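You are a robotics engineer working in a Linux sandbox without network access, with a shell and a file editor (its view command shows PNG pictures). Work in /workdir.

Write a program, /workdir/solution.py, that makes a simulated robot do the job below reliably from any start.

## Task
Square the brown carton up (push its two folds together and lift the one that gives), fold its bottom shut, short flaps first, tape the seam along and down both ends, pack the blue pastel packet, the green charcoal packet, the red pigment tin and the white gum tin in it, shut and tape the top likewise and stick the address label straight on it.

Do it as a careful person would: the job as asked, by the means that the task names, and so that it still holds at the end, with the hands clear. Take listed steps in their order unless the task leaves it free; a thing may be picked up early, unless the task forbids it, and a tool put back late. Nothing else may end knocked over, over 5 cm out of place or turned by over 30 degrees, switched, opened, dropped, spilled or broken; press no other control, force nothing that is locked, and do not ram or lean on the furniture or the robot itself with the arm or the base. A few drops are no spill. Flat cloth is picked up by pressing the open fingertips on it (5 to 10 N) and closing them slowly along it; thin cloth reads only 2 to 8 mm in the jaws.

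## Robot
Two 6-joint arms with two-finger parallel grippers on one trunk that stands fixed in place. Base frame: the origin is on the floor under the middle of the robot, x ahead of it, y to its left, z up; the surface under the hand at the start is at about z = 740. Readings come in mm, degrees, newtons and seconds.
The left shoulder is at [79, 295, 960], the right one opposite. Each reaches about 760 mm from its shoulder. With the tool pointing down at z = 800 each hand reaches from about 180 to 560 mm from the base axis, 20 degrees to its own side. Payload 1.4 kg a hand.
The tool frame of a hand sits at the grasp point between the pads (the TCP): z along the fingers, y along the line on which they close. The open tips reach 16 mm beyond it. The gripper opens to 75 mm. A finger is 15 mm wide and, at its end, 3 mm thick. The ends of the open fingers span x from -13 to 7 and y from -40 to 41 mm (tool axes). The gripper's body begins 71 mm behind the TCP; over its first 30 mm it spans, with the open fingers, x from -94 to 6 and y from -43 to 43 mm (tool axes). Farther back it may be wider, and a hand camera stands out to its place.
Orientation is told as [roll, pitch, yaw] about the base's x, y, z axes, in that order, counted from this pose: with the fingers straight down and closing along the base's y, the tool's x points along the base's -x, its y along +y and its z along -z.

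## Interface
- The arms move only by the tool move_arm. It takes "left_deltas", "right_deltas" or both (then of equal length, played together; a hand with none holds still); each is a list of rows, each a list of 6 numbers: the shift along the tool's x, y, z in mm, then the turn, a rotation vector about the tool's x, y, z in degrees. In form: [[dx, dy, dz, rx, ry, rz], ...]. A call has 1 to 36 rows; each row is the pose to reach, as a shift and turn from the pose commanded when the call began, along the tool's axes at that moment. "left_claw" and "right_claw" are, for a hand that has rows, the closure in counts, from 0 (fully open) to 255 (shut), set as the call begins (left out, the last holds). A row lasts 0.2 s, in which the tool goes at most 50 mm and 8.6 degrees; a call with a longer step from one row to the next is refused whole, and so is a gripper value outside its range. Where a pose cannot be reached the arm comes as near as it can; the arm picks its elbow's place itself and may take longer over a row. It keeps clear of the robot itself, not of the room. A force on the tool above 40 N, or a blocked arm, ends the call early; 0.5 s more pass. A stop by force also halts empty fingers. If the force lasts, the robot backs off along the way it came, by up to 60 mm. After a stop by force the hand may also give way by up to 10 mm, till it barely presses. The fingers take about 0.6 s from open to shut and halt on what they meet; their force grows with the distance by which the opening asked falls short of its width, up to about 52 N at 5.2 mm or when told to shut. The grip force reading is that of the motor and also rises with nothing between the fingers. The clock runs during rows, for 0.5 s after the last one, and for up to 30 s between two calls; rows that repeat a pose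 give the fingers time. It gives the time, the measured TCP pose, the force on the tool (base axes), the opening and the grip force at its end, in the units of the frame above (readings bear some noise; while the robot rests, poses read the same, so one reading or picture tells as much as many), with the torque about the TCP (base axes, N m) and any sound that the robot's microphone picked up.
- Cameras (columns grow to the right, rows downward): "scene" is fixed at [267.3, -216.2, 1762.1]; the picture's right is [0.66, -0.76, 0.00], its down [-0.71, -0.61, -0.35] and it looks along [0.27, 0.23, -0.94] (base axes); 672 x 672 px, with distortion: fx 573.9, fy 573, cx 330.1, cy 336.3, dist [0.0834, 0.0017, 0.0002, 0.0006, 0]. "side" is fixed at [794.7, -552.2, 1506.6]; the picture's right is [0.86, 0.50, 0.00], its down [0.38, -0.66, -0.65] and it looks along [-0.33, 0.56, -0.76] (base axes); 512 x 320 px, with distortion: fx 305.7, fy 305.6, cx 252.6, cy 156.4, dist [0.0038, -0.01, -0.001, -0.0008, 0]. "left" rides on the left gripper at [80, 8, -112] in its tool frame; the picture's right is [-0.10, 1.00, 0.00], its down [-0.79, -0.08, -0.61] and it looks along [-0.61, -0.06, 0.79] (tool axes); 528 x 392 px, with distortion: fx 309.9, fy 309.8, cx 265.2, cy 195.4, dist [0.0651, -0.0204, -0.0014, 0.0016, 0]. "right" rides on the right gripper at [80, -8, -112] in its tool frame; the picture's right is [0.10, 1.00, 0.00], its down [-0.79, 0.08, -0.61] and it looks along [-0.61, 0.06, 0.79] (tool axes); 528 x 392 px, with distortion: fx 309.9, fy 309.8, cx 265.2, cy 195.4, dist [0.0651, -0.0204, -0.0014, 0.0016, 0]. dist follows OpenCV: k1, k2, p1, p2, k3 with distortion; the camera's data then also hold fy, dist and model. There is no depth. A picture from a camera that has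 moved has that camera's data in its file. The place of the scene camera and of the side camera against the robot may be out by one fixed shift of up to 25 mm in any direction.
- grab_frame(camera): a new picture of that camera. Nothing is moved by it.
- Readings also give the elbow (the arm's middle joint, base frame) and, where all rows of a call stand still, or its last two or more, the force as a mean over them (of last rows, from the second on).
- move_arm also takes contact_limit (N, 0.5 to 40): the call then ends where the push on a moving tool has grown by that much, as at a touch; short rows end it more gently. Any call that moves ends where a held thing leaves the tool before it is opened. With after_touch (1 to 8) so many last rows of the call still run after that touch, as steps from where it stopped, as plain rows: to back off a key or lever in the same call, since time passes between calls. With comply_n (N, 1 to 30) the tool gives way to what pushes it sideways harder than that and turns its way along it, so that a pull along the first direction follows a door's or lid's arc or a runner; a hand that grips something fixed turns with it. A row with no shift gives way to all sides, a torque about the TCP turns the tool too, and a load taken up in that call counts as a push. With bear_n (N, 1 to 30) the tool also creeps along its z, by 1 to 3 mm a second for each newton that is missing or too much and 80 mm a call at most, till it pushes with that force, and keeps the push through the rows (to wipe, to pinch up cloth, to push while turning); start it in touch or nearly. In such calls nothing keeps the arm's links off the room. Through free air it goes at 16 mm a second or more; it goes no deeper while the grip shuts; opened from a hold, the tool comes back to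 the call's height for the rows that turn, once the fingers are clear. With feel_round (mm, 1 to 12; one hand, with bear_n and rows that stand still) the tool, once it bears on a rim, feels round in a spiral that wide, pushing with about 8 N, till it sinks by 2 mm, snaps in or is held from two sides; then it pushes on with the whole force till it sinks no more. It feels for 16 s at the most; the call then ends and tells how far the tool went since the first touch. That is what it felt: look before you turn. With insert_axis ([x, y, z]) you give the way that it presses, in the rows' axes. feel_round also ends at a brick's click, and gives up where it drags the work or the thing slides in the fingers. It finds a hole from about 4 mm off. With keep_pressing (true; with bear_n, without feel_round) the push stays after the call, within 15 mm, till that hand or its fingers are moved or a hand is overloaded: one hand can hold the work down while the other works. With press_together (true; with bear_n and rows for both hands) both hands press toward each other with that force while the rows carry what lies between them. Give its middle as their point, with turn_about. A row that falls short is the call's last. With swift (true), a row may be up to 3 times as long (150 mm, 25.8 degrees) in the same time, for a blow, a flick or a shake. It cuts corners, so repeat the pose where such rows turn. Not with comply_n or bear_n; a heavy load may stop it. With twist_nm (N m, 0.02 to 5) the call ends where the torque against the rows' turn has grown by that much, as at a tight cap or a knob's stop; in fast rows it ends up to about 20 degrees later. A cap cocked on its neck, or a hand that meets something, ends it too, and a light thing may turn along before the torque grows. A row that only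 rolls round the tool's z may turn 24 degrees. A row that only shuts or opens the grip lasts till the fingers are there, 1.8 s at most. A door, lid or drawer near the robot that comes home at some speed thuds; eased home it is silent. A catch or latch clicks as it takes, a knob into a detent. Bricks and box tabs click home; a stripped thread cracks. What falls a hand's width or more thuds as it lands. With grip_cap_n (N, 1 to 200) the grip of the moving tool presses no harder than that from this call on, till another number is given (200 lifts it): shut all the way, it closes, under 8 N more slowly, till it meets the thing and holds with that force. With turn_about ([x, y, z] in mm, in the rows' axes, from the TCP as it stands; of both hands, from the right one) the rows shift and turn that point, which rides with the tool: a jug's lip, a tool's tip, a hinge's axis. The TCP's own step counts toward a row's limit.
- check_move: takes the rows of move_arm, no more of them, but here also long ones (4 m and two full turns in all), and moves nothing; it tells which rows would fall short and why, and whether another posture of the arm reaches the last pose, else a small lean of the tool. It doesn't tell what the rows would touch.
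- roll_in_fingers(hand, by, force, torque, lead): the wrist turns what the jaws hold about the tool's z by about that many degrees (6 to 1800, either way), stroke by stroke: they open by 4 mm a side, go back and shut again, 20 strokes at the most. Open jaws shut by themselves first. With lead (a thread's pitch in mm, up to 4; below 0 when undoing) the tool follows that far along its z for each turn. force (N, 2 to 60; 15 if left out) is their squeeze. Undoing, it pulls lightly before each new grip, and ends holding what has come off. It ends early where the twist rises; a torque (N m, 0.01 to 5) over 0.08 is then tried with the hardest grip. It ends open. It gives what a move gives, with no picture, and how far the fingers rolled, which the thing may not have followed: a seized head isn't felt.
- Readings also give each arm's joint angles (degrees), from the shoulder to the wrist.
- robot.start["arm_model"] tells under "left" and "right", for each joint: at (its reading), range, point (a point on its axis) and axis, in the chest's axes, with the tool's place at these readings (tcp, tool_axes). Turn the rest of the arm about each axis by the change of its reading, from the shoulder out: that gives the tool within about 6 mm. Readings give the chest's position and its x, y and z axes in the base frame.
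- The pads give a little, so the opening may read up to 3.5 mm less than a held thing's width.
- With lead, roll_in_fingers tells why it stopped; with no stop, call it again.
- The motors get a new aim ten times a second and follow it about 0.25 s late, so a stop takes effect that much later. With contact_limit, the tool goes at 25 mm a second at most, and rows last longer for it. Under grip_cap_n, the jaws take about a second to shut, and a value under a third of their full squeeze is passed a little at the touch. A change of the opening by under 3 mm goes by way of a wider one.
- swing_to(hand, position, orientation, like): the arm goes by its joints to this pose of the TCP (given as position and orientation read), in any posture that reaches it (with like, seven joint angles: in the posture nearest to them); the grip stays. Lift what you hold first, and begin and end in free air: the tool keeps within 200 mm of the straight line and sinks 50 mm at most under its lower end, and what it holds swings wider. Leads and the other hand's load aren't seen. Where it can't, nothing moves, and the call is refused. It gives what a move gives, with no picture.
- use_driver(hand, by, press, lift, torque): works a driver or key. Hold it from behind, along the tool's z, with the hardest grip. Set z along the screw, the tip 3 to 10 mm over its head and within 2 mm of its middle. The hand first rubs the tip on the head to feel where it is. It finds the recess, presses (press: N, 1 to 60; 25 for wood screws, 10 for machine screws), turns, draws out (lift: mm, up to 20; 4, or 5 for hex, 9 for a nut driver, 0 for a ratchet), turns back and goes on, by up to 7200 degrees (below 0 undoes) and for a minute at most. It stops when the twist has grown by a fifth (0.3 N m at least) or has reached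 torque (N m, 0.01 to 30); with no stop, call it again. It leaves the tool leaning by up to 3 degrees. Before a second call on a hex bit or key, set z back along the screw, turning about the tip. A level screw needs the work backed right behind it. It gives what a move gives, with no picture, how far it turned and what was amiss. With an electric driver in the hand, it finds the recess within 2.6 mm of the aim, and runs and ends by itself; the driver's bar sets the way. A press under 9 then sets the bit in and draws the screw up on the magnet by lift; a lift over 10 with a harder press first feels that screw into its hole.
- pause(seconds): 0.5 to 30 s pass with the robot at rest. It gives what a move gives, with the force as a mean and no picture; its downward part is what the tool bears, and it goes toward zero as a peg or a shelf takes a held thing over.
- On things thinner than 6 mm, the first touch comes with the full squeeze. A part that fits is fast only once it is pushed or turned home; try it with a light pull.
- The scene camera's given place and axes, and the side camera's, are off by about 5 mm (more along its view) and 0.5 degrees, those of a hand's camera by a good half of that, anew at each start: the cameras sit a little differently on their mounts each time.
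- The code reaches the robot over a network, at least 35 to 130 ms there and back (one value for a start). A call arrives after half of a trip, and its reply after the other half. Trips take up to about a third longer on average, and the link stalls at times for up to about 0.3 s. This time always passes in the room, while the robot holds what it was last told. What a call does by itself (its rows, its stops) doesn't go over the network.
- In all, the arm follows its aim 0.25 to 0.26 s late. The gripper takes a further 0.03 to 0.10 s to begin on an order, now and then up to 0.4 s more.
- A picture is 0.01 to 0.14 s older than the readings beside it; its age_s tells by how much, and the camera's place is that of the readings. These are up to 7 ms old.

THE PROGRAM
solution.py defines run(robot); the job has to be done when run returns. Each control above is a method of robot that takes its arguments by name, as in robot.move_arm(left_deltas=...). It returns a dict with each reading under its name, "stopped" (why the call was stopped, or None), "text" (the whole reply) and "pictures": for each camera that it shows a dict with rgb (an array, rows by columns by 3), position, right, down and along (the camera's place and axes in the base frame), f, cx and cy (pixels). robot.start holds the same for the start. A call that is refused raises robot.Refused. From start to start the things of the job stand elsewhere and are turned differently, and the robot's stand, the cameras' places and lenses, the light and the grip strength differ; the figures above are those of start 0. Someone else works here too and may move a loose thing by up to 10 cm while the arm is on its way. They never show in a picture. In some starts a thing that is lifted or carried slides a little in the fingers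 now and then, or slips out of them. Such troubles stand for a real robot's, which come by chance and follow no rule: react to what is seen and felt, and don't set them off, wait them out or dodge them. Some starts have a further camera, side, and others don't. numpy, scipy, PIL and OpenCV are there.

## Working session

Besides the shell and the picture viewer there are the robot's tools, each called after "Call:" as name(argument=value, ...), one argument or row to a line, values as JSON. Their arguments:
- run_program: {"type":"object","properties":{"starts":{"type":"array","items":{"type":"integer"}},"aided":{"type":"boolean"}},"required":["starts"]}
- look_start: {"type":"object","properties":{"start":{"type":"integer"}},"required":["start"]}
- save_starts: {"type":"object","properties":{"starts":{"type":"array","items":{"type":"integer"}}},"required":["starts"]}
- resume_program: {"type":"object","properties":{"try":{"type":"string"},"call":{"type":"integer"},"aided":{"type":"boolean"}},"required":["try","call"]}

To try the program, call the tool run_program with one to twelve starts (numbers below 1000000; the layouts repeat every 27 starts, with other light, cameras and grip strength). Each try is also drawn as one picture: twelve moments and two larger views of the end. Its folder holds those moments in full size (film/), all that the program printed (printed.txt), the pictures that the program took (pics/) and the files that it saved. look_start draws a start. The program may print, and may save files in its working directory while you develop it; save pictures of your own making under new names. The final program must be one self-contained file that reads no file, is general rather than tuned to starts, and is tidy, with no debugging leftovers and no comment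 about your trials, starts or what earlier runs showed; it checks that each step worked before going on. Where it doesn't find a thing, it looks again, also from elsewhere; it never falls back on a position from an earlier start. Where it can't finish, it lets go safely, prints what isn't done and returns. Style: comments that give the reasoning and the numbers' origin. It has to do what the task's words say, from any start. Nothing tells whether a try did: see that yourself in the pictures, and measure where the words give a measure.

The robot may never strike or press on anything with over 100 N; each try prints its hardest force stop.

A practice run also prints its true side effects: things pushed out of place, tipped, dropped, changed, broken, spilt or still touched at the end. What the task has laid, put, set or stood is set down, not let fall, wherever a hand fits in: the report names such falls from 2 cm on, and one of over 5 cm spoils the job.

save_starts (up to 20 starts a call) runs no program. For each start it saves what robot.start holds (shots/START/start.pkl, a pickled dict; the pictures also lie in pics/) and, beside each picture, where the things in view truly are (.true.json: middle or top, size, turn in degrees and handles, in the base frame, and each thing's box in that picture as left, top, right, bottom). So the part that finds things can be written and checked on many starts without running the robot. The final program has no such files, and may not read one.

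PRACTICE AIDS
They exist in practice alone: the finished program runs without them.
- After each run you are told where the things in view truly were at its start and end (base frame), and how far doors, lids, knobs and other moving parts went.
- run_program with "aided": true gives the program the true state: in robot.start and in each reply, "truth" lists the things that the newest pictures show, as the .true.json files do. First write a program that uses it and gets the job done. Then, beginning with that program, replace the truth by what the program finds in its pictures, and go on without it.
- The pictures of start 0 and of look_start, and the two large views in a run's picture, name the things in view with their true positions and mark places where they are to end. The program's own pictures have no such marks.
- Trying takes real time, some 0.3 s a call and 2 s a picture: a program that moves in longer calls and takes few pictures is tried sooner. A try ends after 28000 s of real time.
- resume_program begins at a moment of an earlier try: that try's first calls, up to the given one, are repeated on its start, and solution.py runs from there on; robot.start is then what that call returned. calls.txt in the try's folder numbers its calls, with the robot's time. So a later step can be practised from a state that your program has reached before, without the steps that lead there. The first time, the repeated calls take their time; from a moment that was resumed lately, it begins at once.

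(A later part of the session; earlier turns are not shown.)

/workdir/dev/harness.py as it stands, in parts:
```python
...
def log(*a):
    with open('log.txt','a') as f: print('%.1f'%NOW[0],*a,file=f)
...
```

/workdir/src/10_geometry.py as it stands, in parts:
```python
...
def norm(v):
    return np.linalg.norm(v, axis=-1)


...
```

```bash
cd /workdir; python dev/t18.py 067 069 071 074 | cut -c1-130; diff src/80_folding.py src_bak_0800/80_folding.py | head -120; cat src/55_choosing.py
```

```text
067/16 B bbf=2 lw=88          88/-1,2     8  12|   6   9|   3   9|   2  11| x   8   6   5   4  -4
067/16 T lw=88                92/2,-0     9   5|   7   6|   4   6|   1   8| x   5   6   6   6  -1
067/18 B lw=86                86/-2,2    10  11|  10  11|   7   9|   6   7| x  -1   0   0   2  -4
067/18 T lw=91                90/2,-2    11   7|  13   2|  12  -0|  10  -1| x   1   3   2   0  -6
067/19 B lw=87                87/-3,2    10  12|   6  10|   5  10|   6   9| x   7   5   6   7   7
067/19 T lw=92                88/2,0     13  10|  11   8|  10   7|  11   8| x   7   8   9   9   8
067/20 B bbf=2 lw=89          89/-1,3     9  10|   5  11|   3   9|   3   9| x  10   9   8   7   1
067/20 T lw=88                92/3,0      9   6|   5   5|   6   3|   4   2| x   4   4   3   3  -2
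067/21 B bbf=2 lw=88          88/1,1      9  11|   4   9|   3   6|   3   7| x   6   8   7   7   2
067/21 T lw=88                93/2,-1    10   3|   4   5|   4   3|   2   2| x   5   5   4   3  -2
067/22 B bbf=2 ftf=2 lw=89    89/-1,1    11   9|   7   8|   6   6|   4   5| x   1   2   2   0  -1
067/22 T lw=88                92/2,-0     7   3|   5   5|   2   1|   0   1| x   5   4   4   4  -2
067/23 B bbf=2 lw=86          86/-1,1     9  12|   7  11|   7  12|   6  10| x   7   8   8  11   2
067/5  B bbf=2 lw=88          89/1,1     10  12|   9  10|   5   9|   3   8| x   3   3   2   2   5
069/1  B ftf=2 lw=89          89/-1,3     9  11|   6   8|   3   7|   3   8| x   6   7   8   7   1
069/1  T lw=88                92/3,-0     7   7|   8   8|   4   5|   1   6| x   9  10  10  10   2
069/11 B bbf=2 ftf=2 lw=84    84/-0,2    11   9|  10   7|  10   8|   8   6| x   9   8  10  13   7
069/11 T lw=88                92/2,-1     9   2|   8   4|   7  -0|   6  -2| x   5   4   5   5  -2
069/14 B bbf=2 ftf=2 lw=87    87/-2,3     8   9|   6   6|   4   5|   4   5| x  11   9   9  11   5
069/14 T lw=88                92/0,0      8   4|   9   8|   5   5|   2   5| x   6   5   5   4   0
069/22 B bbf=2 lw=87          87/-1,1     9  10|   7  10|   3   8|   4   8| x   8   5   6   6  -1
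069/22 T lw=88                92/1,-1     9   4|   8   5|   5   3|   2   2| x   8   8   8   9  -2
069/23 B bbf=2 lw=87          87/-0,1     8  11|   8   8|   7   8|   7   8| x  12   9   9  11   0
069/23 T lw=88                92/2,-1    11   4|  10   5|   9   3|   9   2| x   6   7   7   7  -2
069/5  B bbf=2                84/-0,1    10   9|   8   4|   6   5|   2   2| x   4   0   2   9   5
069/5  T lw=88                92/5,0     11  10|  11   7|   7   4|   6   4| x   1   1   1   2  -2
069/7  B ftf=2 lw=85          85/-2,1    10  11|   7  12|   7  11|   8   7| x   5   3   5   9  -1
069/7  T lw=88                92/0,-1    10   4|  11   3|   8  -0|   7  -0| x   5   5   5   3  -7
069/8  B bbf=2 lw=85          85/-2,2    10  10|   8   9|   8   8|   5   6| x   5   2   4   9  -3
069/8  T lw=88                92/2,-2    10  10|   5   5|   3   3|   2   2| x   2   3   3   3   1
071/29 B bbf=2 lw=87          87/-1,1    13  14|  11  12|   7  12|   7   8| x   4   5   5   8   3
071/29 T lw=88                92/3,0     12   5|  10   5|   9   5|   8   5| x   2   1   0   1  -3
071/30 B bbf=2 lw=86          87/-0,2    10  11|  10   8|   6   6|   7   6| x   2   0   1   4   5
071/31 B bbf=2 lw=89          89/2,2     12  11|   9   7|   7   5|   8   6| x   4   2   2   2   2
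071/31 T lw=88                92/2,2     13  12|   9   7|   8   6|   8   6| x  -4  -4  -4  -4   0
071/44 B ftf=2 lw=86          86/-0,1    13   9|  15   6|  12   4|   9   3| x  -3  -3  -2   0  -3
071/44 T lw=88                92/4,-1     9   5|   9   4|   6  -0|   2  -2| x   6   7   8   8   0
071/51 B ftf=2 lw=88          88/-2,1    11  12|   6  13|   9  11|   9  11| x   8   6   7   5  -3
071/51 T lbf=96 lw=88         92/2,-1    11  14|   7   8|   6   7|   7   9| x   2   2   0   1   2
071/52 B bbf=2 ftf=2 lw=89    89/-2,2     6  12|   3  13|   1  11|  -2  12| x   6   7   7   5   1
071/52 T lw=88                92/2,-1    10   5|   9   6|   6   5|   3   5| x   6   8   9   9   1
071/53 B bbf=2 lw=85          82/-0,1    15  16|  23  34|  13   9|  11   8| x   4   2   7   6   4
071/53 T lw=88                91/2,-0     8   4|   8   6|   7   4|   7   4| x   7   7   6   6  -3
074/27 B bbf=2 lw=84          84/0,2     11  11|   9  10|   8  10|   5  10| x   6   4   7  14  10
074/27 T lw=88                92/2,-1     8   5|   6   6|   5   4|   4   5| x   5   5   4   4   1
074/30 B bbf=2 lw=87          87/-0,2    10   8|  11  12|   9   9|   8   7| x   3   3   7  11   2
074/30 T lw=88                92/2,1      8  -0|   6   2|   6  -0|   3  -2| x   6   5   7   8   1
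074/32 B ftf=2                83/0,1     12  11|   9   9|   6   9|   3  10| x   3   2   8  13  12
074/32 T ftf=3 lw=88          92/2,5     25  26|  49  50|  63  65|   0  -0| x   1   0  -1   0
074/33 B lw=88                89/-1,3    11  11|  13  10|   7   8|   7  10| x   6   3   3   2   4
074/33 T lw=88                92/4,-0    10   3|   8   3|   3   3|   0   4| x  -2  -3  -3  -2  -3
074/34 B bbf=2 lw=87          87/0,3      9  13|   2  10|   2  11|   1  11| x   8   8   8   7  -1
074/34 T lw=88                93/2,-0     5   5|   3   5|   2   3|   0   2| x  12  11  10   9  -6
074/35 B bbf=2 lw=87          88/0,2     14  11|  23  12|  20  13|  18  12| x   4   0   5  11  11
074/44 B bbf=2 ftf=2 lw=88    88/1,1     11   9|   7  13|   6  11|   4  10| x   2   5   4   3   3
074/44 T lw=88                92/1,3     10   2|  11   5|   7   3|   4   2| x   2   2   2   2  -4
074/51 B bbf=2 lw=89          80/1,2      7   8|   4   2|   6   6|   9   4| x  -2 -17 -12 -17 -25
9,11d8
< # With all its flaps open the carton is so floppy that shut fingertips, pushed together, would fold it flat again.
< # Opened so far, the two fingertips of each hand keep its end walls square.
< SQUARING_JAWS = 60
14,16c11,13
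< def carrying_ways(scene, poses, opening=0):
<     """Places and orientations of the fingertips that go through the poses with the end walls."""
<     thing, ways = scene.things["carton"], {}
---
> def carrying_ways(scene, poses):
>     """Places and orientations of the shut fingertips that go through the poses with the end walls, and their ease."""
>     thing, ways, scores = scene.things["carton"], {}, []
27,28c24
<         choices = cone(-SIDE[hand] * X, 70)
<         own, score = flat_on(choices, X) if opening else choices
---
>         own, score = cone(-SIDE[hand] * X, 70)
34c30
<                                                        frames[k] @ own[able], rooms[k], opening, touching=True))
---
>                                                        frames[k] @ own[able], rooms[k], touching=True))
37c33,34
<     return ways
---
>         scores.append((score + worst)[k])
>     return ways, min(scores)
43,44c40
<     opening = SQUARING_JAWS * (thing.shape[1:].max() < 60)
<     ways = carrying_ways(scene, poses, opening)
---
>     ways = carrying_ways(scene, poses)[0]
53c49
<     body.travel(at(0, STAND_OFF), scene.room(), dict.fromkeys(HANDS, opening))
---
>     body.travel(at(0, STAND_OFF), scene.room(), dict.fromkeys(HANDS, 0))
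88,89c84,85
< # How a pair of flaps is creased: which flap each hand takes, the jaws' opening, and at some of the flap's angles the
< # fingertips' distance from the hinge, the hand's lean, how far it may stray from that, and the push that such board needs.
---
> # How a pair of flaps is creased: which flap each hand takes, and at some of its angles the fingertips' distance
> # from the hinge, the hand's lean, how far it may stray from that, and the push that such board needs.
91,94c87,90
< Creasing = namedtuple("Creasing", "flaps opening angles radii leans spreads pushes")
< SHORT = Creasing({"left": 3, "right": 1}, SQUARING_JAWS,
<                  *vec((0, 64, 35, 45, 1.5), (25, 64, 35, 45, 2), (50, 64, 32, 45, 2.6), (75, 63, 28, 45, 3.1),
<                       (100, 61, 25, 40, 3.7), (125, 58, 20, 30, 4.2), (150, 58, 12, 22, 4.8), (162, 58, 8, 22, 5)).T)
---
> Creasing = namedtuple("Creasing", "flaps angles radii leans spreads pushes")
> SHORT = Creasing({"left": 3, "right": 1}, *vec((0, 64, 35, 45, 1.5), (25, 64, 35, 45, 2), (50, 64, 32, 45, 2.6),
>                                                (75, 63, 28, 45, 3.1), (100, 61, 25, 40, 3.7), (125, 58, 20, 30, 4.2),
>                                                (150, 58, 12, 22, 4.8), (162, 58, 8, 22, 5)).T)
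96,98c92,94
< LONG = Creasing({"left": 2, "right": 0}, 0,
<                 *vec((0, 71, 45, 70, 2), (15, 71, 45, 70, 4), (30, 70, 45, 70, 6.5), (45, 67, 45, 70, 7.5),
<                      (60, 64, 45, 70, 8), (75, 64, 45, 70, 8.5), (90, 64, 45, 70, 9)).T)
---
> LONG = Creasing({"left": 2, "right": 0}, *vec((0, 71, 45, 70, 2), (15, 71, 45, 70, 4), (30, 70, 45, 70, 6.5),
>                                               (45, 67, 45, 70, 7.5), (60, 64, 45, 70, 8), (75, 64, 45, 70, 8.5),
>                                               (90, 64, 45, 70, 9)).T)
107,123d102
< def ease_outward(scene, k):
<     """Nudge a long flap outward: leaning in by a mere 2 degrees, its end would bar the short flaps' way."""
<     body, thing = scene.body, scene.things["carton"]
<     place, axes = chained(thing.parts()[3 * k + 2].pose, (vec(0, 5, FLAP - 17), np.eye(3)))
<     # The fingertips come down inside it, and go on till it or the whole light carton has given by a centimetre.
<     places = place + np.outer([22, 22, -12], axes[:, 1]) + np.outer([38, 0, 0], Z)
<     choices, liking = cone(-Z - 0.5 * axes[:, 1], 45)
<     scores = [liking + np.min([ease(body.arms[hand], place, choices, scene.room(), touching=True)
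<                                for place in (*places[:2], place)], 0)
<               + np.minimum(body.arms[hand].joints(places[2], choices)[1] - 4, 0) for hand in HANDS]
<     i, j = best_of(scores, "ease a long flap outward")
<     hand = HANDS[i]
<     body.travel({other(hand): ASIDE, hand: Goal(places[0], choices[j])}, scene.room(), {hand: 0})
<     body.settle(hand)
<     body.move({hand: map(Goal, places[[1, 2, 2, 1, 0]])}, step=9, rows=2)
< 
< 
135,137d113
<         arm, pushing = scene.body.arms[hand], [frame[1][:, 1] for frame in frames]
<         if creasing.opening:
<             cones = list(map(flat_on, cones, pushing))
138a115
>         arm, pushing = scene.body.arms[hand], [frame[1][:, 1] for frame in frames]
141c118
<         ways[hand] = list(zip(places, steer(arm, places, rooms, cones, creasing.opening), pushing))
---
>         ways[hand] = list(zip(places, steer(arm, places, rooms, cones), pushing))
158c135
<                 scene.room(), dict.fromkeys(HANDS, creasing.opening))
---
>                 scene.room(), dict.fromkeys(HANDS, 0))
170,171d146
<         if np.mean(lags) > 40:
<             raise GiveUp("the flaps do not give")


# ---------------------------------------------------------------- choosing postures

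def cone(direction, spread, count=9000):
    """Orientations whose fingers point within so many degrees of a direction, and a liking that is -1 at the rim."""
    share, round_it, roll = np.random.default_rng(0).random((3, count))
    return axes_from(direction, vec(1, 2, 3)) @ rz(360 * round_it) @ about(0, spread * share ** 0.5) @ rz(360 * roll), -share


def flat_on(choices, normal):
    """The orientations of a cone, rolled so that both open fingertips touch a face; those side by side are liked best."""
    axes, liking = choices
    fingers = axes[:, :, 2]
    across = unit(np.cross(fingers, normal))
    across *= np.sign((across * axes[:, :, 1]).sum(1))[:, None]
    return np.stack([np.cross(across, fingers), across, fingers], -1), liking - (across[:, 2] / 0.3) ** 2


def grid(*values):
    return [a.ravel() for a in np.meshgrid(*values, indexing="ij")]


def ease(arm, places, axes, room, opening=0, touching=False):
    """How well the arm takes poses: 0 at best, down to -2 near its limits or the room, and -inf beyond them."""
    q, margin = arm.joints(places, axes)
    able = margin > 1
    centres, radii = arm.balls(q[able], opening)
    # The hand is placed by its tip, so more clearance is wanted the farther a part is from that.
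    wanted = np.minimum(1 + 0.06 * norm(centres - arm.pose(q[able])[0][:, None]), 12)
    spare = (room.gaps(centres, radii) / wanted)[:, touching * TIP_BALLS:].min(-1) - 1
    score = np.full(margin.shape, -np.inf)
    score[able] = np.where(spare > 0, np.minimum(margin[able] / 10, 1) + np.minimum(spare, 1) - 2, -np.inf)
    return score


def best_of(scores, what):
    if not np.isfinite(scores).any():
        raise GiveUp(f"no posture was found to {what}")
    return np.unravel_index(np.argmax(scores), np.shape(scores))


def steer(arm, places, rooms, cones, opening=0):
    """Orientations, as steady as may be, in which the fingertips alone touch each of the places in turn."""
    layers = []
    for place, room, (choices, liking) in zip(places, rooms, cones):
        score = ease(arm, place, choices, room, opening, touching=True) + liking
        best_of(score, f"bring the {arm.hand} fingertips to {place.round()}")
        kept = np.argsort(-score)[:min(900, np.isfinite(score).sum())]
        # A turn of 10 degrees between two places, of the tool or of the wrist's joints, weighs as much as 0.3 of ease.
        marks = np.c_[2 * choices[kept].reshape(-1, 9), arm.joints(place, choices[kept])[0][:, 3:] / 45]
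        total, source = score[kept], None
        if layers:
            before = layers[-1]
            steps = before[2][:, None] - cdist(before[1], marks, "sqeuclidean")
            total, source = total + steps.max(0), steps.argmax(0)
        layers.append((choices[kept], marks, total, source))
    k, way = np.argmax(layers[-1][2]), []
    for kept, _, _, source in layers[::-1]:
        way.insert(0, kept[k])
        k = None if source is None else source[k]
    return way


def fence(place, away):
    """A wall through the place that keeps a hand from going the given (level) way, where the other hand works."""
    return Part(block(0, 200, -150, 150, -500, 600), (place, rz(heading(away))), None)
```

```bash
cd /workdir; cat > dev/t22.py <<'E'
import re,sys,glob,numpy as np
for d in sorted(glob.glob('/workdir/runs/0[678]*_start*')):
    if not any(a in d for a in sys.argv[1:]): continue
    try: L=open(d+'/log.txt').read().split('\n'); M=open(d+'/moves.txt').read().split('\n')
    except OSError: continue
    out=[]
    for l in L:
        if '> crease' in l:
            t=float(l.split()[0]); rows=[x for x in M if ' crease<' in x and t<float(x.split()[0])<t+50][1:-1]
            e=[[np.array(x.split(','),float) for x in re.findall(r' e (\S+)',r)] for r in rows]
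            if e: n=[np.mean([np.linalg.norm(a) for a in p]) for p in e]; out.append('%d:%2.0f@%d'%(len(e),max(n),np.argmax(n)))
    print(d.split('/')[-1].replace('_start','/').ljust(6),*out,end=' | ')
E
python dev/t22.py 067 069 071 074; echo; cat src/50_motion.py
```

```text
067/16 8:13@5 7:11@4 8: 9@5 7:12@4 | 067/18 8:14@4 7: 9@4 8:11@4 7:14@4 | 067/19 8:12@4 7: 8@4 8:13@0 7: 8@6 | 067/20 8:12@0 7: 9@5 8:13@6 7:11@4 | 067/21 8:11@0 7:10@5 8:16@7 7:10@4 | 067/22 8:11@5 7: 8@5 8: 7@7 7:36@4 6:18@0 7:18@6 | 067/23 8:14@4 7:12@4 | 067/5  8:11@0 7: 9@5 | 069/1  8:12@4 7: 9@4 8:11@4 7:15@4 | 069/11 8:13@3 7: 6@3 8:11@4 7:12@4 | 069/14 8:11@0 6:17@2 7:10@4 8:10@4 7:10@3 | 069/22 8:11@0 7: 7@2 8:11@4 7:16@4 | 069/23 8:12@0 7: 6@4 8: 9@4 7:10@4 | 069/5  8:16@4 7: 9@4 8:11@0 7:13@4 | 069/7  8:14@4 7: 7@4 8:11@4 8:11@4 7:20@1 7: 6@6 | 069/8  8:14@4 7: 8@3 8:11@0 7: 9@4 | 071/27 | 071/29 8:14@4 7: 8@4 8:11@4 7:11@4 | 071/30 8:11@0 7: 7@6 | 071/31 8:12@0 7: 6@3 8:13@0 7: 9@3 | 071/44 8:12@0 7: 8@6 8:14@7 7:11@6 | 071/51 8:13@0 7: 9@4 8:13@0 7:10@4 | 071/52 8:11@1 7: 7@5 8:11@5 7: 8@6 | 071/53 8:31@1 7: 8@3 8:12@4 7:12@4 | 074/27 8:16@4 7:11@4 8:14@6 7:14@4 | 074/30 8:13@3 7: 7@5 8:12@5 7: 9@3 | 074/32 8:22@4 7:10@4 3:74@2 3:74@2 3:74@2 3:74@2 | 074/33 8:12@1 7: 9@3 8: 9@5 7:11@3 | 074/34 8:13@0 7: 8@5 8:12@4 7: 8@4 | 074/35 8:32@5 8:22@5 | 074/44 8:11@1 7: 6@6 8: 8@1 7: 8@6 | 074/51 6:52@5 | 


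# ---------------------------------------------------------------- moving

class GiveUp(Exception):
    """A step could not be done."""


def fixed(shape):
    return Part(shape, (ORIGIN, np.eye(3)), None)


class Room:
    """What the arms must keep clear of, as boxes."""

    # The robot's own bench, which carries the arms, and the space over it that the robot guards:
    # with room to spare, and as closely as check_move shows it.
    BENCH = fixed(block(-200, 170, -390, 390, 0, 919))
    WIDE_GUARD = [fixed(block(-200, 110, -120, 120, 0, 1050))]
    CLOSE_GUARD = [fixed(block(-200, 10, -150, 150, 0, 1150)), fixed(block(5, 115, 245, 355, 0, 1030))]

    def __init__(self, parts, guard=WIDE_GUARD):
        parts = [self.BENCH, *guard, *parts]
        self.axes = np.hstack([part.pose[1] for part in parts]).astype(np.float32)
        self.middles = np.hstack([part.pose[0] @ part.pose[1] + part.shape.middle for part in parts]).astype(np.float32)
        self.halves = np.hstack([part.shape.half for part in parts]).astype(np.float32)

    def gaps(self, centres, radii):
        """Distance of each ball from the nearest box or the table."""
        over = np.abs(centres.astype(np.float32) @ self.axes - self.middles) - self.halves
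        x, y, z = (np.maximum(over[..., k::3], 0) for k in range(3))
        return np.minimum(np.sqrt((x * x + y * y + z * z).min(-1)), centres[..., 2] - TABLE) - radii


def ball_gap(a, b):
    """Least distance between two sets of balls."""
    squares = (a[0] ** 2).sum(-1)[..., :, None] + (b[0] ** 2).sum(-1)[..., None, :] - 2 * a[0] @ transposed(b[0])
    return (np.sqrt(np.maximum(squares, 0)) - a[1][:, None] - b[1]).min((-1, -2))


def other(hand):
    return HANDS[hand == "left"]


# About how many mm the hand's farthest point goes for a degree of each joint.
SWEEP = vec(8, 8, 7, 4.5, 3.5, 2)
# The joints' stiffness in N m per degree, their friction in degrees (a fixed part and a part per N m),
# and how far they sink for each N m of gravity; all from comparing commands with readings.
STIFFNESS = np.radians(vec(80, 80, 80, 10, 10, 10))
FRICTION, FRICTION_RISE = vec(0.33, 0.16, 0.56, 0.8, 0.85, 0.85), vec(0.13, 0.18, 0.13, 1, 1, 1)
SINKING = vec(0, 0.035, 0.05, 0.1, 0.65, 0.3)
# A row may go 50 mm and 8.6 degrees.
ROW_SHIFT, ROW_TURN, MOST_ROWS = 46, 8.1, 36

Goal = namedtuple("Goal", "place axes force", defaults=(None, ORIGIN))


def between(a, b, n):
    return a + np.outer(np.arange(1, n + 1) / n, b - a)


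def find_way(start, end, gap, margin):
    """Postures from start to end, joined by straight lines on which gap(postures) stays over the margin.

    Near an end that is itself closer than that, no more is asked than to draw away.
    """
    ends = np.array([start, end])
    at_ends = gap(ends) - 1.5

    def distance(a, b):
        return norm((a - b) * SWEEP)

    def free_part(a, b):
        way = between(a, b, int(distance(a, b) / 18) + 1)
        need = np.minimum(margin, (at_ends + 0.12 * distance(way[:, None], ends)).min(1))
        return way[:np.r_[gap(way) < need, True].argmax()], len(way)

    def free(a, b):
        way, n = free_part(a, b)
        return len(way) == n

    if free(start, end):
        return [end]
    rng = np.random.default_rng(0)
    trees = [[start], [end]]
    parents = [[-1], [-1]]

    def grow(k, target):
        i = int(np.argmin(distance(np.array(trees[k]), target)))
        way, n = free_part(trees[k][i], target)
        for q in way[::-4][::-1]:
            trees[k].append(q)
            parents[k].append(i)
            i = len(trees[k]) - 1
        return i, len(way) == n

    def branch(k, i):
        return [] if i < 0 else branch(k, parents[k][i]) + [trees[k][i]]

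    for count in range(600):
        k = count % 2
        target = trees[k][rng.integers(len(trees[k]))] + rng.normal(0, 18, 6) - vec(0, 8, 0, 0, 0, 0)
        i = grow(k, target.clip(RANGE[:, 0] + 2, RANGE[:, 1] - 2))[0]
        j, met = grow(1 - k, trees[k][i])
        if met:
            way = (branch(k, i) + branch(1 - k, j)[-2::-1])[::1 - 2 * k]
            break
    else:
        return None
    for sweep in range(3):
        if sweep:
            way = [start, *np.vstack([between(a, b, 5) for a, b in zip(way, way[1:])])]
        short, i = [way[0]], 0
        while i < len(way) - 1:
            i = next((j for j in range(len(way) - 1, i + 1, -1) if free(way[i], way[j])), i + 1)
            short.append(way[i])
        way = short
    return way[1:]


class Drive:
    """What one arm has been told, and the allowance for its soft, sticking joints."""

    def __init__(self, arm, q):
        self.arm = arm
        self.aim = q                    # the joint readings that are wanted
        self.sent = q                   # the joint angles that are commanded
        self.force = ORIGIN             # the wanted push on the work
        self.sense = np.zeros(6)        # the way in which each joint moved last
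        self.trim = np.zeros(6)
        self.sure = True                # whether the robot is known to count from the same command
        # Learnt for each joint: the error of FRICTION as a share of it, and a fixed offset.
        self.learnt = np.zeros((6, 2))
        self.doubt = np.tile(np.diag([0.2, 0.3]) ** 2, (6, 1, 1))

    def allowances(self, q, force):
        """The lead that holds posture and force, and the further lead that overcomes friction."""
        c = nominal_chain(self.arm.hand, q)
        bare, loaded = gravity_torques(c, NO_LOAD), gravity_torques(c, self.arm.load)
        push = torques(c, c.place + c.axes @ self.arm.point, force)
        lead = (push + bare - loaded) / STIFFNESS - SINKING * bare + self.learnt[:, 1] + self.trim
        return lead, (FRICTION + FRICTION_RISE * np.abs(loaded - push)) * (1 + self.learnt[:, 0])

    def commands(self, qs, forces):
        lead, friction = self.allowances(qs, forces)
        senses = []
        for step in np.diff(np.vstack([self.aim, qs]), axis=0):
            self.sense = np.where(np.abs(step) > 0.02, np.sign(step), self.sense)
            senses.append(self.sense)
        self.aim, self.force = qs[-1], forces[-1]
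        return (qs + lead + friction * senses).clip(RANGE[:, 0] + 0.3, RANGE[:, 1] - 0.3)

    def learn(self, q, moved):
        """One Kalman step for each joint that has come to rest after a clear move through free air."""
        row = np.c_[self.sense * self.allowances(q, ORIGIN)[1], np.ones(6)] * moved[:, None]
        self.doubt = self.doubt + np.diag([0.02, 0.04]) ** 2
        gain = apply(self.doubt, row)
        gain /= ((gain * row).sum(1) + 0.25 ** 2)[:, None]
        self.learnt += gain * (self.aim - q).clip(-3, 3)[:, None]
        self.doubt = self.doubt - gain[:, :, None] * (row[:, None, :] @ self.doubt)

    def felt(self, q):
        """The push on the work, from how far the joints lag behind their commands."""
        c = nominal_chain(self.arm.hand, q)
        lead, friction = self.allowances(q, ORIGIN)
        J = np.cross(c.hinges, c.place + c.axes @ self.arm.point - c.points) / 1000 / STIFFNESS[:, None]
        return np.linalg.lstsq(J / friction[:, None], (self.sent - q - lead) / friction, rcond=None)[0]


class Body:
    """The two arms, moved by goals for their true tool poses."""

    def __init__(self, robot):
        self.robot, self.reply = robot, robot.start
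        self.arms = {hand: Arm(hand) for hand in HANDS}
        self.drives = {hand: Drive(self.arms[hand], self.q(hand)) for hand in HANDS}
        self.heard = []

    def q(self, hand):
        return np.array(self.reply[hand + "_joint angles"], float)[JOINTS]

    def pose(self, hand):
        return self.arms[hand].pose(self.q(hand))

    def aim(self, hand):
        return Goal(*self.arms[hand].pose(self.drives[hand].aim), self.drives[hand].force)

    def felt(self, hand):
        return self.drives[hand].felt(self.q(hand))

    def opening(self, hand):
        return self.reply[hand + "_opening"]

    def note(self, reply):
        self.reply = reply
        self.heard += re.findall(r"rip|snap|thud", str(reply.get("heard", "")))

    def wait(self, seconds):
        self.note(self.robot.pause(seconds=seconds))

    def send(self, commands, openings=None, **options):
        """Play rows of commanded joint angles.  False if the robot ended the move early."""
        ways = {hand: np.vstack([self.drives[hand].sent, qs]) for hand, qs in commands.items()}
        splits = 1
        for hand, way in ways.items():
            c = nominal_chain(hand, way)
            steps = pose_step((c.place[:-1], c.axes[:-1]), (c.place[1:], c.axes[1:]))
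            splits = np.maximum(splits, np.ceil(np.maximum(norm(steps[:, :3]) / ROW_SHIFT, norm(steps[:, 3:]) / ROW_TURN)))
        ways = {hand: np.vstack([between(a, b, int(n)) for a, b, n in zip(way, way[1:], splits)])
                for hand, way in ways.items()}
        for hand, opening in (openings or {}).items():
            self.arms[hand].opening = max(opening, 0)
            options[hand + "_claw"] = int(round(255 * (1 - np.clip(opening, 0, 75) / 75)))
        for first in range(0, int(splits.sum()), MOST_ROWS):
            for hand, way in ways.items():
                rows, drive = way[first:first + MOST_ROWS], self.drives[hand]
                options[hand + "_deltas"] = pose_step(nominal_chain(hand, drive.sent), nominal_chain(hand, rows)).tolist()
                drive.sent = rows[-1]
            self.note(self.robot.move_arm(**options))
            if self.reply["stopped"] or any("out of reach" in key for key in self.reply):
                # From here on the robot counts from about where the hands are.
                for hand, drive in self.drives.items():
                    drive.sure = False
                    if hand in ways or self.reply["stopped"]:
                        drive.aim = drive.sent = self.q(hand)
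                        drive.force, drive.trim = ORIGIN, np.zeros(6)
                return False
        return True

    def agree(self, hand):
        """Rows count from the last command, which a stop leaves in doubt.  A swing is given outright and ends that."""
        drive = self.drives[hand]
        place, axes = nominal_chain(hand, drive.sent)[:2]
        angles = Rotation.from_matrix(axes @ DOWN).as_euler("xyz", degrees=True)
        with suppress(self.robot.Refused):
            self.note(self.robot.swing_to(hand=hand, position=place.tolist(), orientation=angles.tolist(),
                                          like=np.insert(drive.sent, 2, 0).tolist()))
            drive.sure = not self.reply["stopped"]

    def allowed(self, hand, goals):
        """Whether the robot would take a hand through the goals, with the other arm standing as it does."""
        drive = copy(self.drives[hand])
        places, axes, forces = map(np.array, zip(*goals))
        commands = drive.commands(self.arms[hand].joints(places, axes)[0], forces)
        rows = pose_step(nominal_chain(hand, drive.sent), nominal_chain(hand, commands))
        return "other arm" not in self.robot.check_move(**{hand + "_deltas": rows.tolist()})["text"]

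    def play(self, ways, openings=None, **options):
        """Follow, for each hand, rows of (wanted joint readings, wanted push); the shorter way waits at its end."""
        n = max(len(qs) for qs, _ in ways.values())
        padded = {hand: [np.pad(rows, ((0, n - len(rows)), (0, 0)), "edge") for rows in way] for hand, way in ways.items()}
        return self.send({hand: self.drives[hand].commands(*way) for hand, way in padded.items()}, openings, **options)

    def move(self, goals, openings=None, step=25, rows=1, rest=0, **options):
        """Straight lines through each hand's goals, all hands keeping in step.

        A line takes at least so many rows, none longer than step; rest adds rows that stand still.
        """
        goals = {hand: [way] if isinstance(way, Goal) else list(way) for hand, way in goals.items()}
        last = {hand: self.aim(hand) for hand in goals}
        lines = {hand: [] for hand in goals}
        for stage in zip(*goals.values()):
            stage = {hand: goal._replace(axes=last[hand].axes) if goal.axes is None else goal
                     for hand, goal in zip(goals, stage)}
            steps = {hand: pose_step(last[hand], goal) for hand, goal in stage.items()}
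            n = int(np.ceil(max(rows, *(max(norm(s[:3]) / step, norm(s[3:]) / 7) for s in steps.values()))))
            for hand, goal in stage.items():
                lines[hand].append((*stepped(last[hand], between(np.zeros(6), steps[hand], n)),
                                    between(last[hand].force, goal.force, n)))
            last = stage
        ways = {}
        for hand, line in lines.items():
            places, axes, forces = (np.concatenate(column + (column[-1][-1:],) * rest) for column in zip(*line))
            qs, margins = self.arms[hand].joints(places, axes)
            if margins.min() < -8:
                raise GiveUp(f"the {hand} hand cannot reach {places[margins.argmin()].round()}")
            ways[hand] = qs.clip(RANGE[:, 0], RANGE[:, 1]), forces
        if not self.play(ways, openings, **options) and self.reply["stopped"]:
            raise GiveUp("a move was stopped: " + self.reply["stopped"])

    def grip(self, hand, opening, rows=3, **options):
        return self.send({hand: [self.drives[hand].sent] * rows}, {hand: opening}, **options)

    def settle(self, *hands, within=1.5):
        """Take out what is left between aim and reading, in free air."""
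        for _ in range(3):
            commands = {}
            for hand in hands:
                drive = self.drives[hand]
                miss = drive.aim - self.q(hand)
                if norm(self.aim(hand).place - self.pose(hand)[0]) > within or np.abs(miss).max() > 1:
                    far = np.abs(miss) * SWEEP > 0.8
                    drive.trim = drive.trim + far * miss * np.where(np.sign(miss) == drive.sense, 0.9, 0.3)
                    drive.sense = np.where(far, np.sign(miss), drive.sense)
                    commands[hand] = drive.commands(np.tile(drive.aim, (2, 1)), np.tile(drive.force, (2, 1)))
            if not commands:
                return
            self.send(commands)

    def gap_function(self, hand, room, beside):
        """How near postures of one arm come to the room and to the other arm at the posture beside."""
        others = self.arms[other(hand)].balls(beside)

        def gap(qs):
            balls = self.arms[hand].balls(qs)
            return np.minimum(room.gaps(*balls).min(-1), ball_gap(balls, others) - 8)
        return gap

    def paced(self, hand, way):
        """Rows along a chain of postures, slower at its corners so that they are not cut."""
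        rows = []
        for a, b in zip([self.drives[hand].aim, *way], way):
            fine = nominal_chain(hand, np.vstack([a, between(a, b, 8)]))
            steps = pose_step((fine.place[:-1], fine.axes[:-1]), (fine.place[1:], fine.axes[1:]))
            n = int(8 * max(norm(steps[:, :3]).max() / 43, norm(steps[:, 3:]).max() / 7.6)) + 1
            rows.append(a + np.outer(np.r_[np.arange(0.5, n), n] / n, b - a))
        return np.vstack(rows)

    def travel(self, targets, room, openings=None, margin=20):
        """Take the hands through free air to postures or goals, together where that is safe."""
        targets = {hand: self.arms[hand].joints(*target[:2])[0] if isinstance(target, Goal) else target
                   for hand, target in targets.items()}
        targets = {hand: q.clip(RANGE[:, 0] + 0.5, RANGE[:, 1] - 0.5) for hand, q in targets.items()
                   if hand in (openings or {}) or np.abs(q - self.drives[hand].aim).max() > 0.1}
        for hand in targets:
            if not self.drives[hand].sure:
                self.agree(hand)
        if not targets:
            return
        for hand, opening in (openings or {}).items():
            if opening < self.arms[hand].opening - 30:
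                self.grip(hand, opening, rows=1)
            self.arms[hand].opening = max(opening, self.arms[hand].opening)
        for order in (list(targets), list(targets)[::-1])[:len(targets)]:
            now, ways = {hand: self.drives[hand].aim for hand in HANDS}, {}
            for hand in order:
                gap = self.gap_function(hand, room, now[other(hand)])
                way = gap(targets[hand]) > -4 and find_way(now[hand], targets[hand], gap, margin)
                if not way:
                    break
                ways[hand], now[hand] = self.paced(hand, way), targets[hand]
            else:
                break
        else:
            raise GiveUp("no free way for the " + " and ".join(targets) + " hand")
        if len(ways) == 2:
            # The second hand sets off as early as it can without meeting the first.
            first, second = order
            for delay in (*range(0, len(ways[first]), 3), len(ways[first])):
                late = np.vstack([np.tile(self.drives[second].aim, (delay, 1)), ways[second]])
                n = max(len(late), len(ways[first]))
                both = [self.arms[hand].balls(np.pad(qs, ((0, n - len(qs)), (0, 0)), "edge"))
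                        for hand, qs in ((first, ways[first]), (second, late))]
                gaps = ball_gap(*both)
                if gaps.min() > min(40, gaps[0] - 3, gaps[-1] - 3):
                    break
            ways[second] = late
        for hand in ways:
            self.drives[hand].trim = np.zeros(6)
        if self.play({hand: (qs, np.zeros((len(qs), 3))) for hand, qs in ways.items()}, openings):
            for hand, qs in ways.items():
                self.drives[hand].learn(self.q(hand), np.abs(qs[-1] - qs[max(0, len(qs) - 6)]) > 1.5)
        elif self.reply["stopped"]:
            # An arm that strains to lift a load the last bit of the way is taken to be blocked.
            if max(np.abs(self.q(hand) - q).max() for hand, q in targets.items()) > 5:
                raise GiveUp("a move through free air was stopped")
        elif margin > 25:
            raise GiveUp("the robot refuses the way")
        else:
            self.travel(targets, room, openings, margin + 20)

    def carry_low(self, hand, goal, room):
        """Take what the hand holds to above the goal, no higher than needed, so that a slip would do no harm."""
        here, gap = self.aim(hand), self.gap_function(hand, room, self.drives[other(hand)].aim)
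        for rise in (16, 35, 60, 100):
            level = max(goal.place[2] + rise, here.place[2])
            start, end = (Goal(vec(*pose.place[:2], level), pose.axes) for pose in (here, goal))
            q, margin = self.arms[hand].joints(*poses_between(start, end, 30))
            if margin.min() > 0 and gap(q).min() > min(8, gap(q[[0, -1]]).min() - 1):
                return self.move({hand: [start, end]}, step=25)
        self.move({hand: Goal(here.place + 40 * Z)})
        self.travel({hand: Goal(goal.place + 55 * Z, goal.axes)}, room)
```

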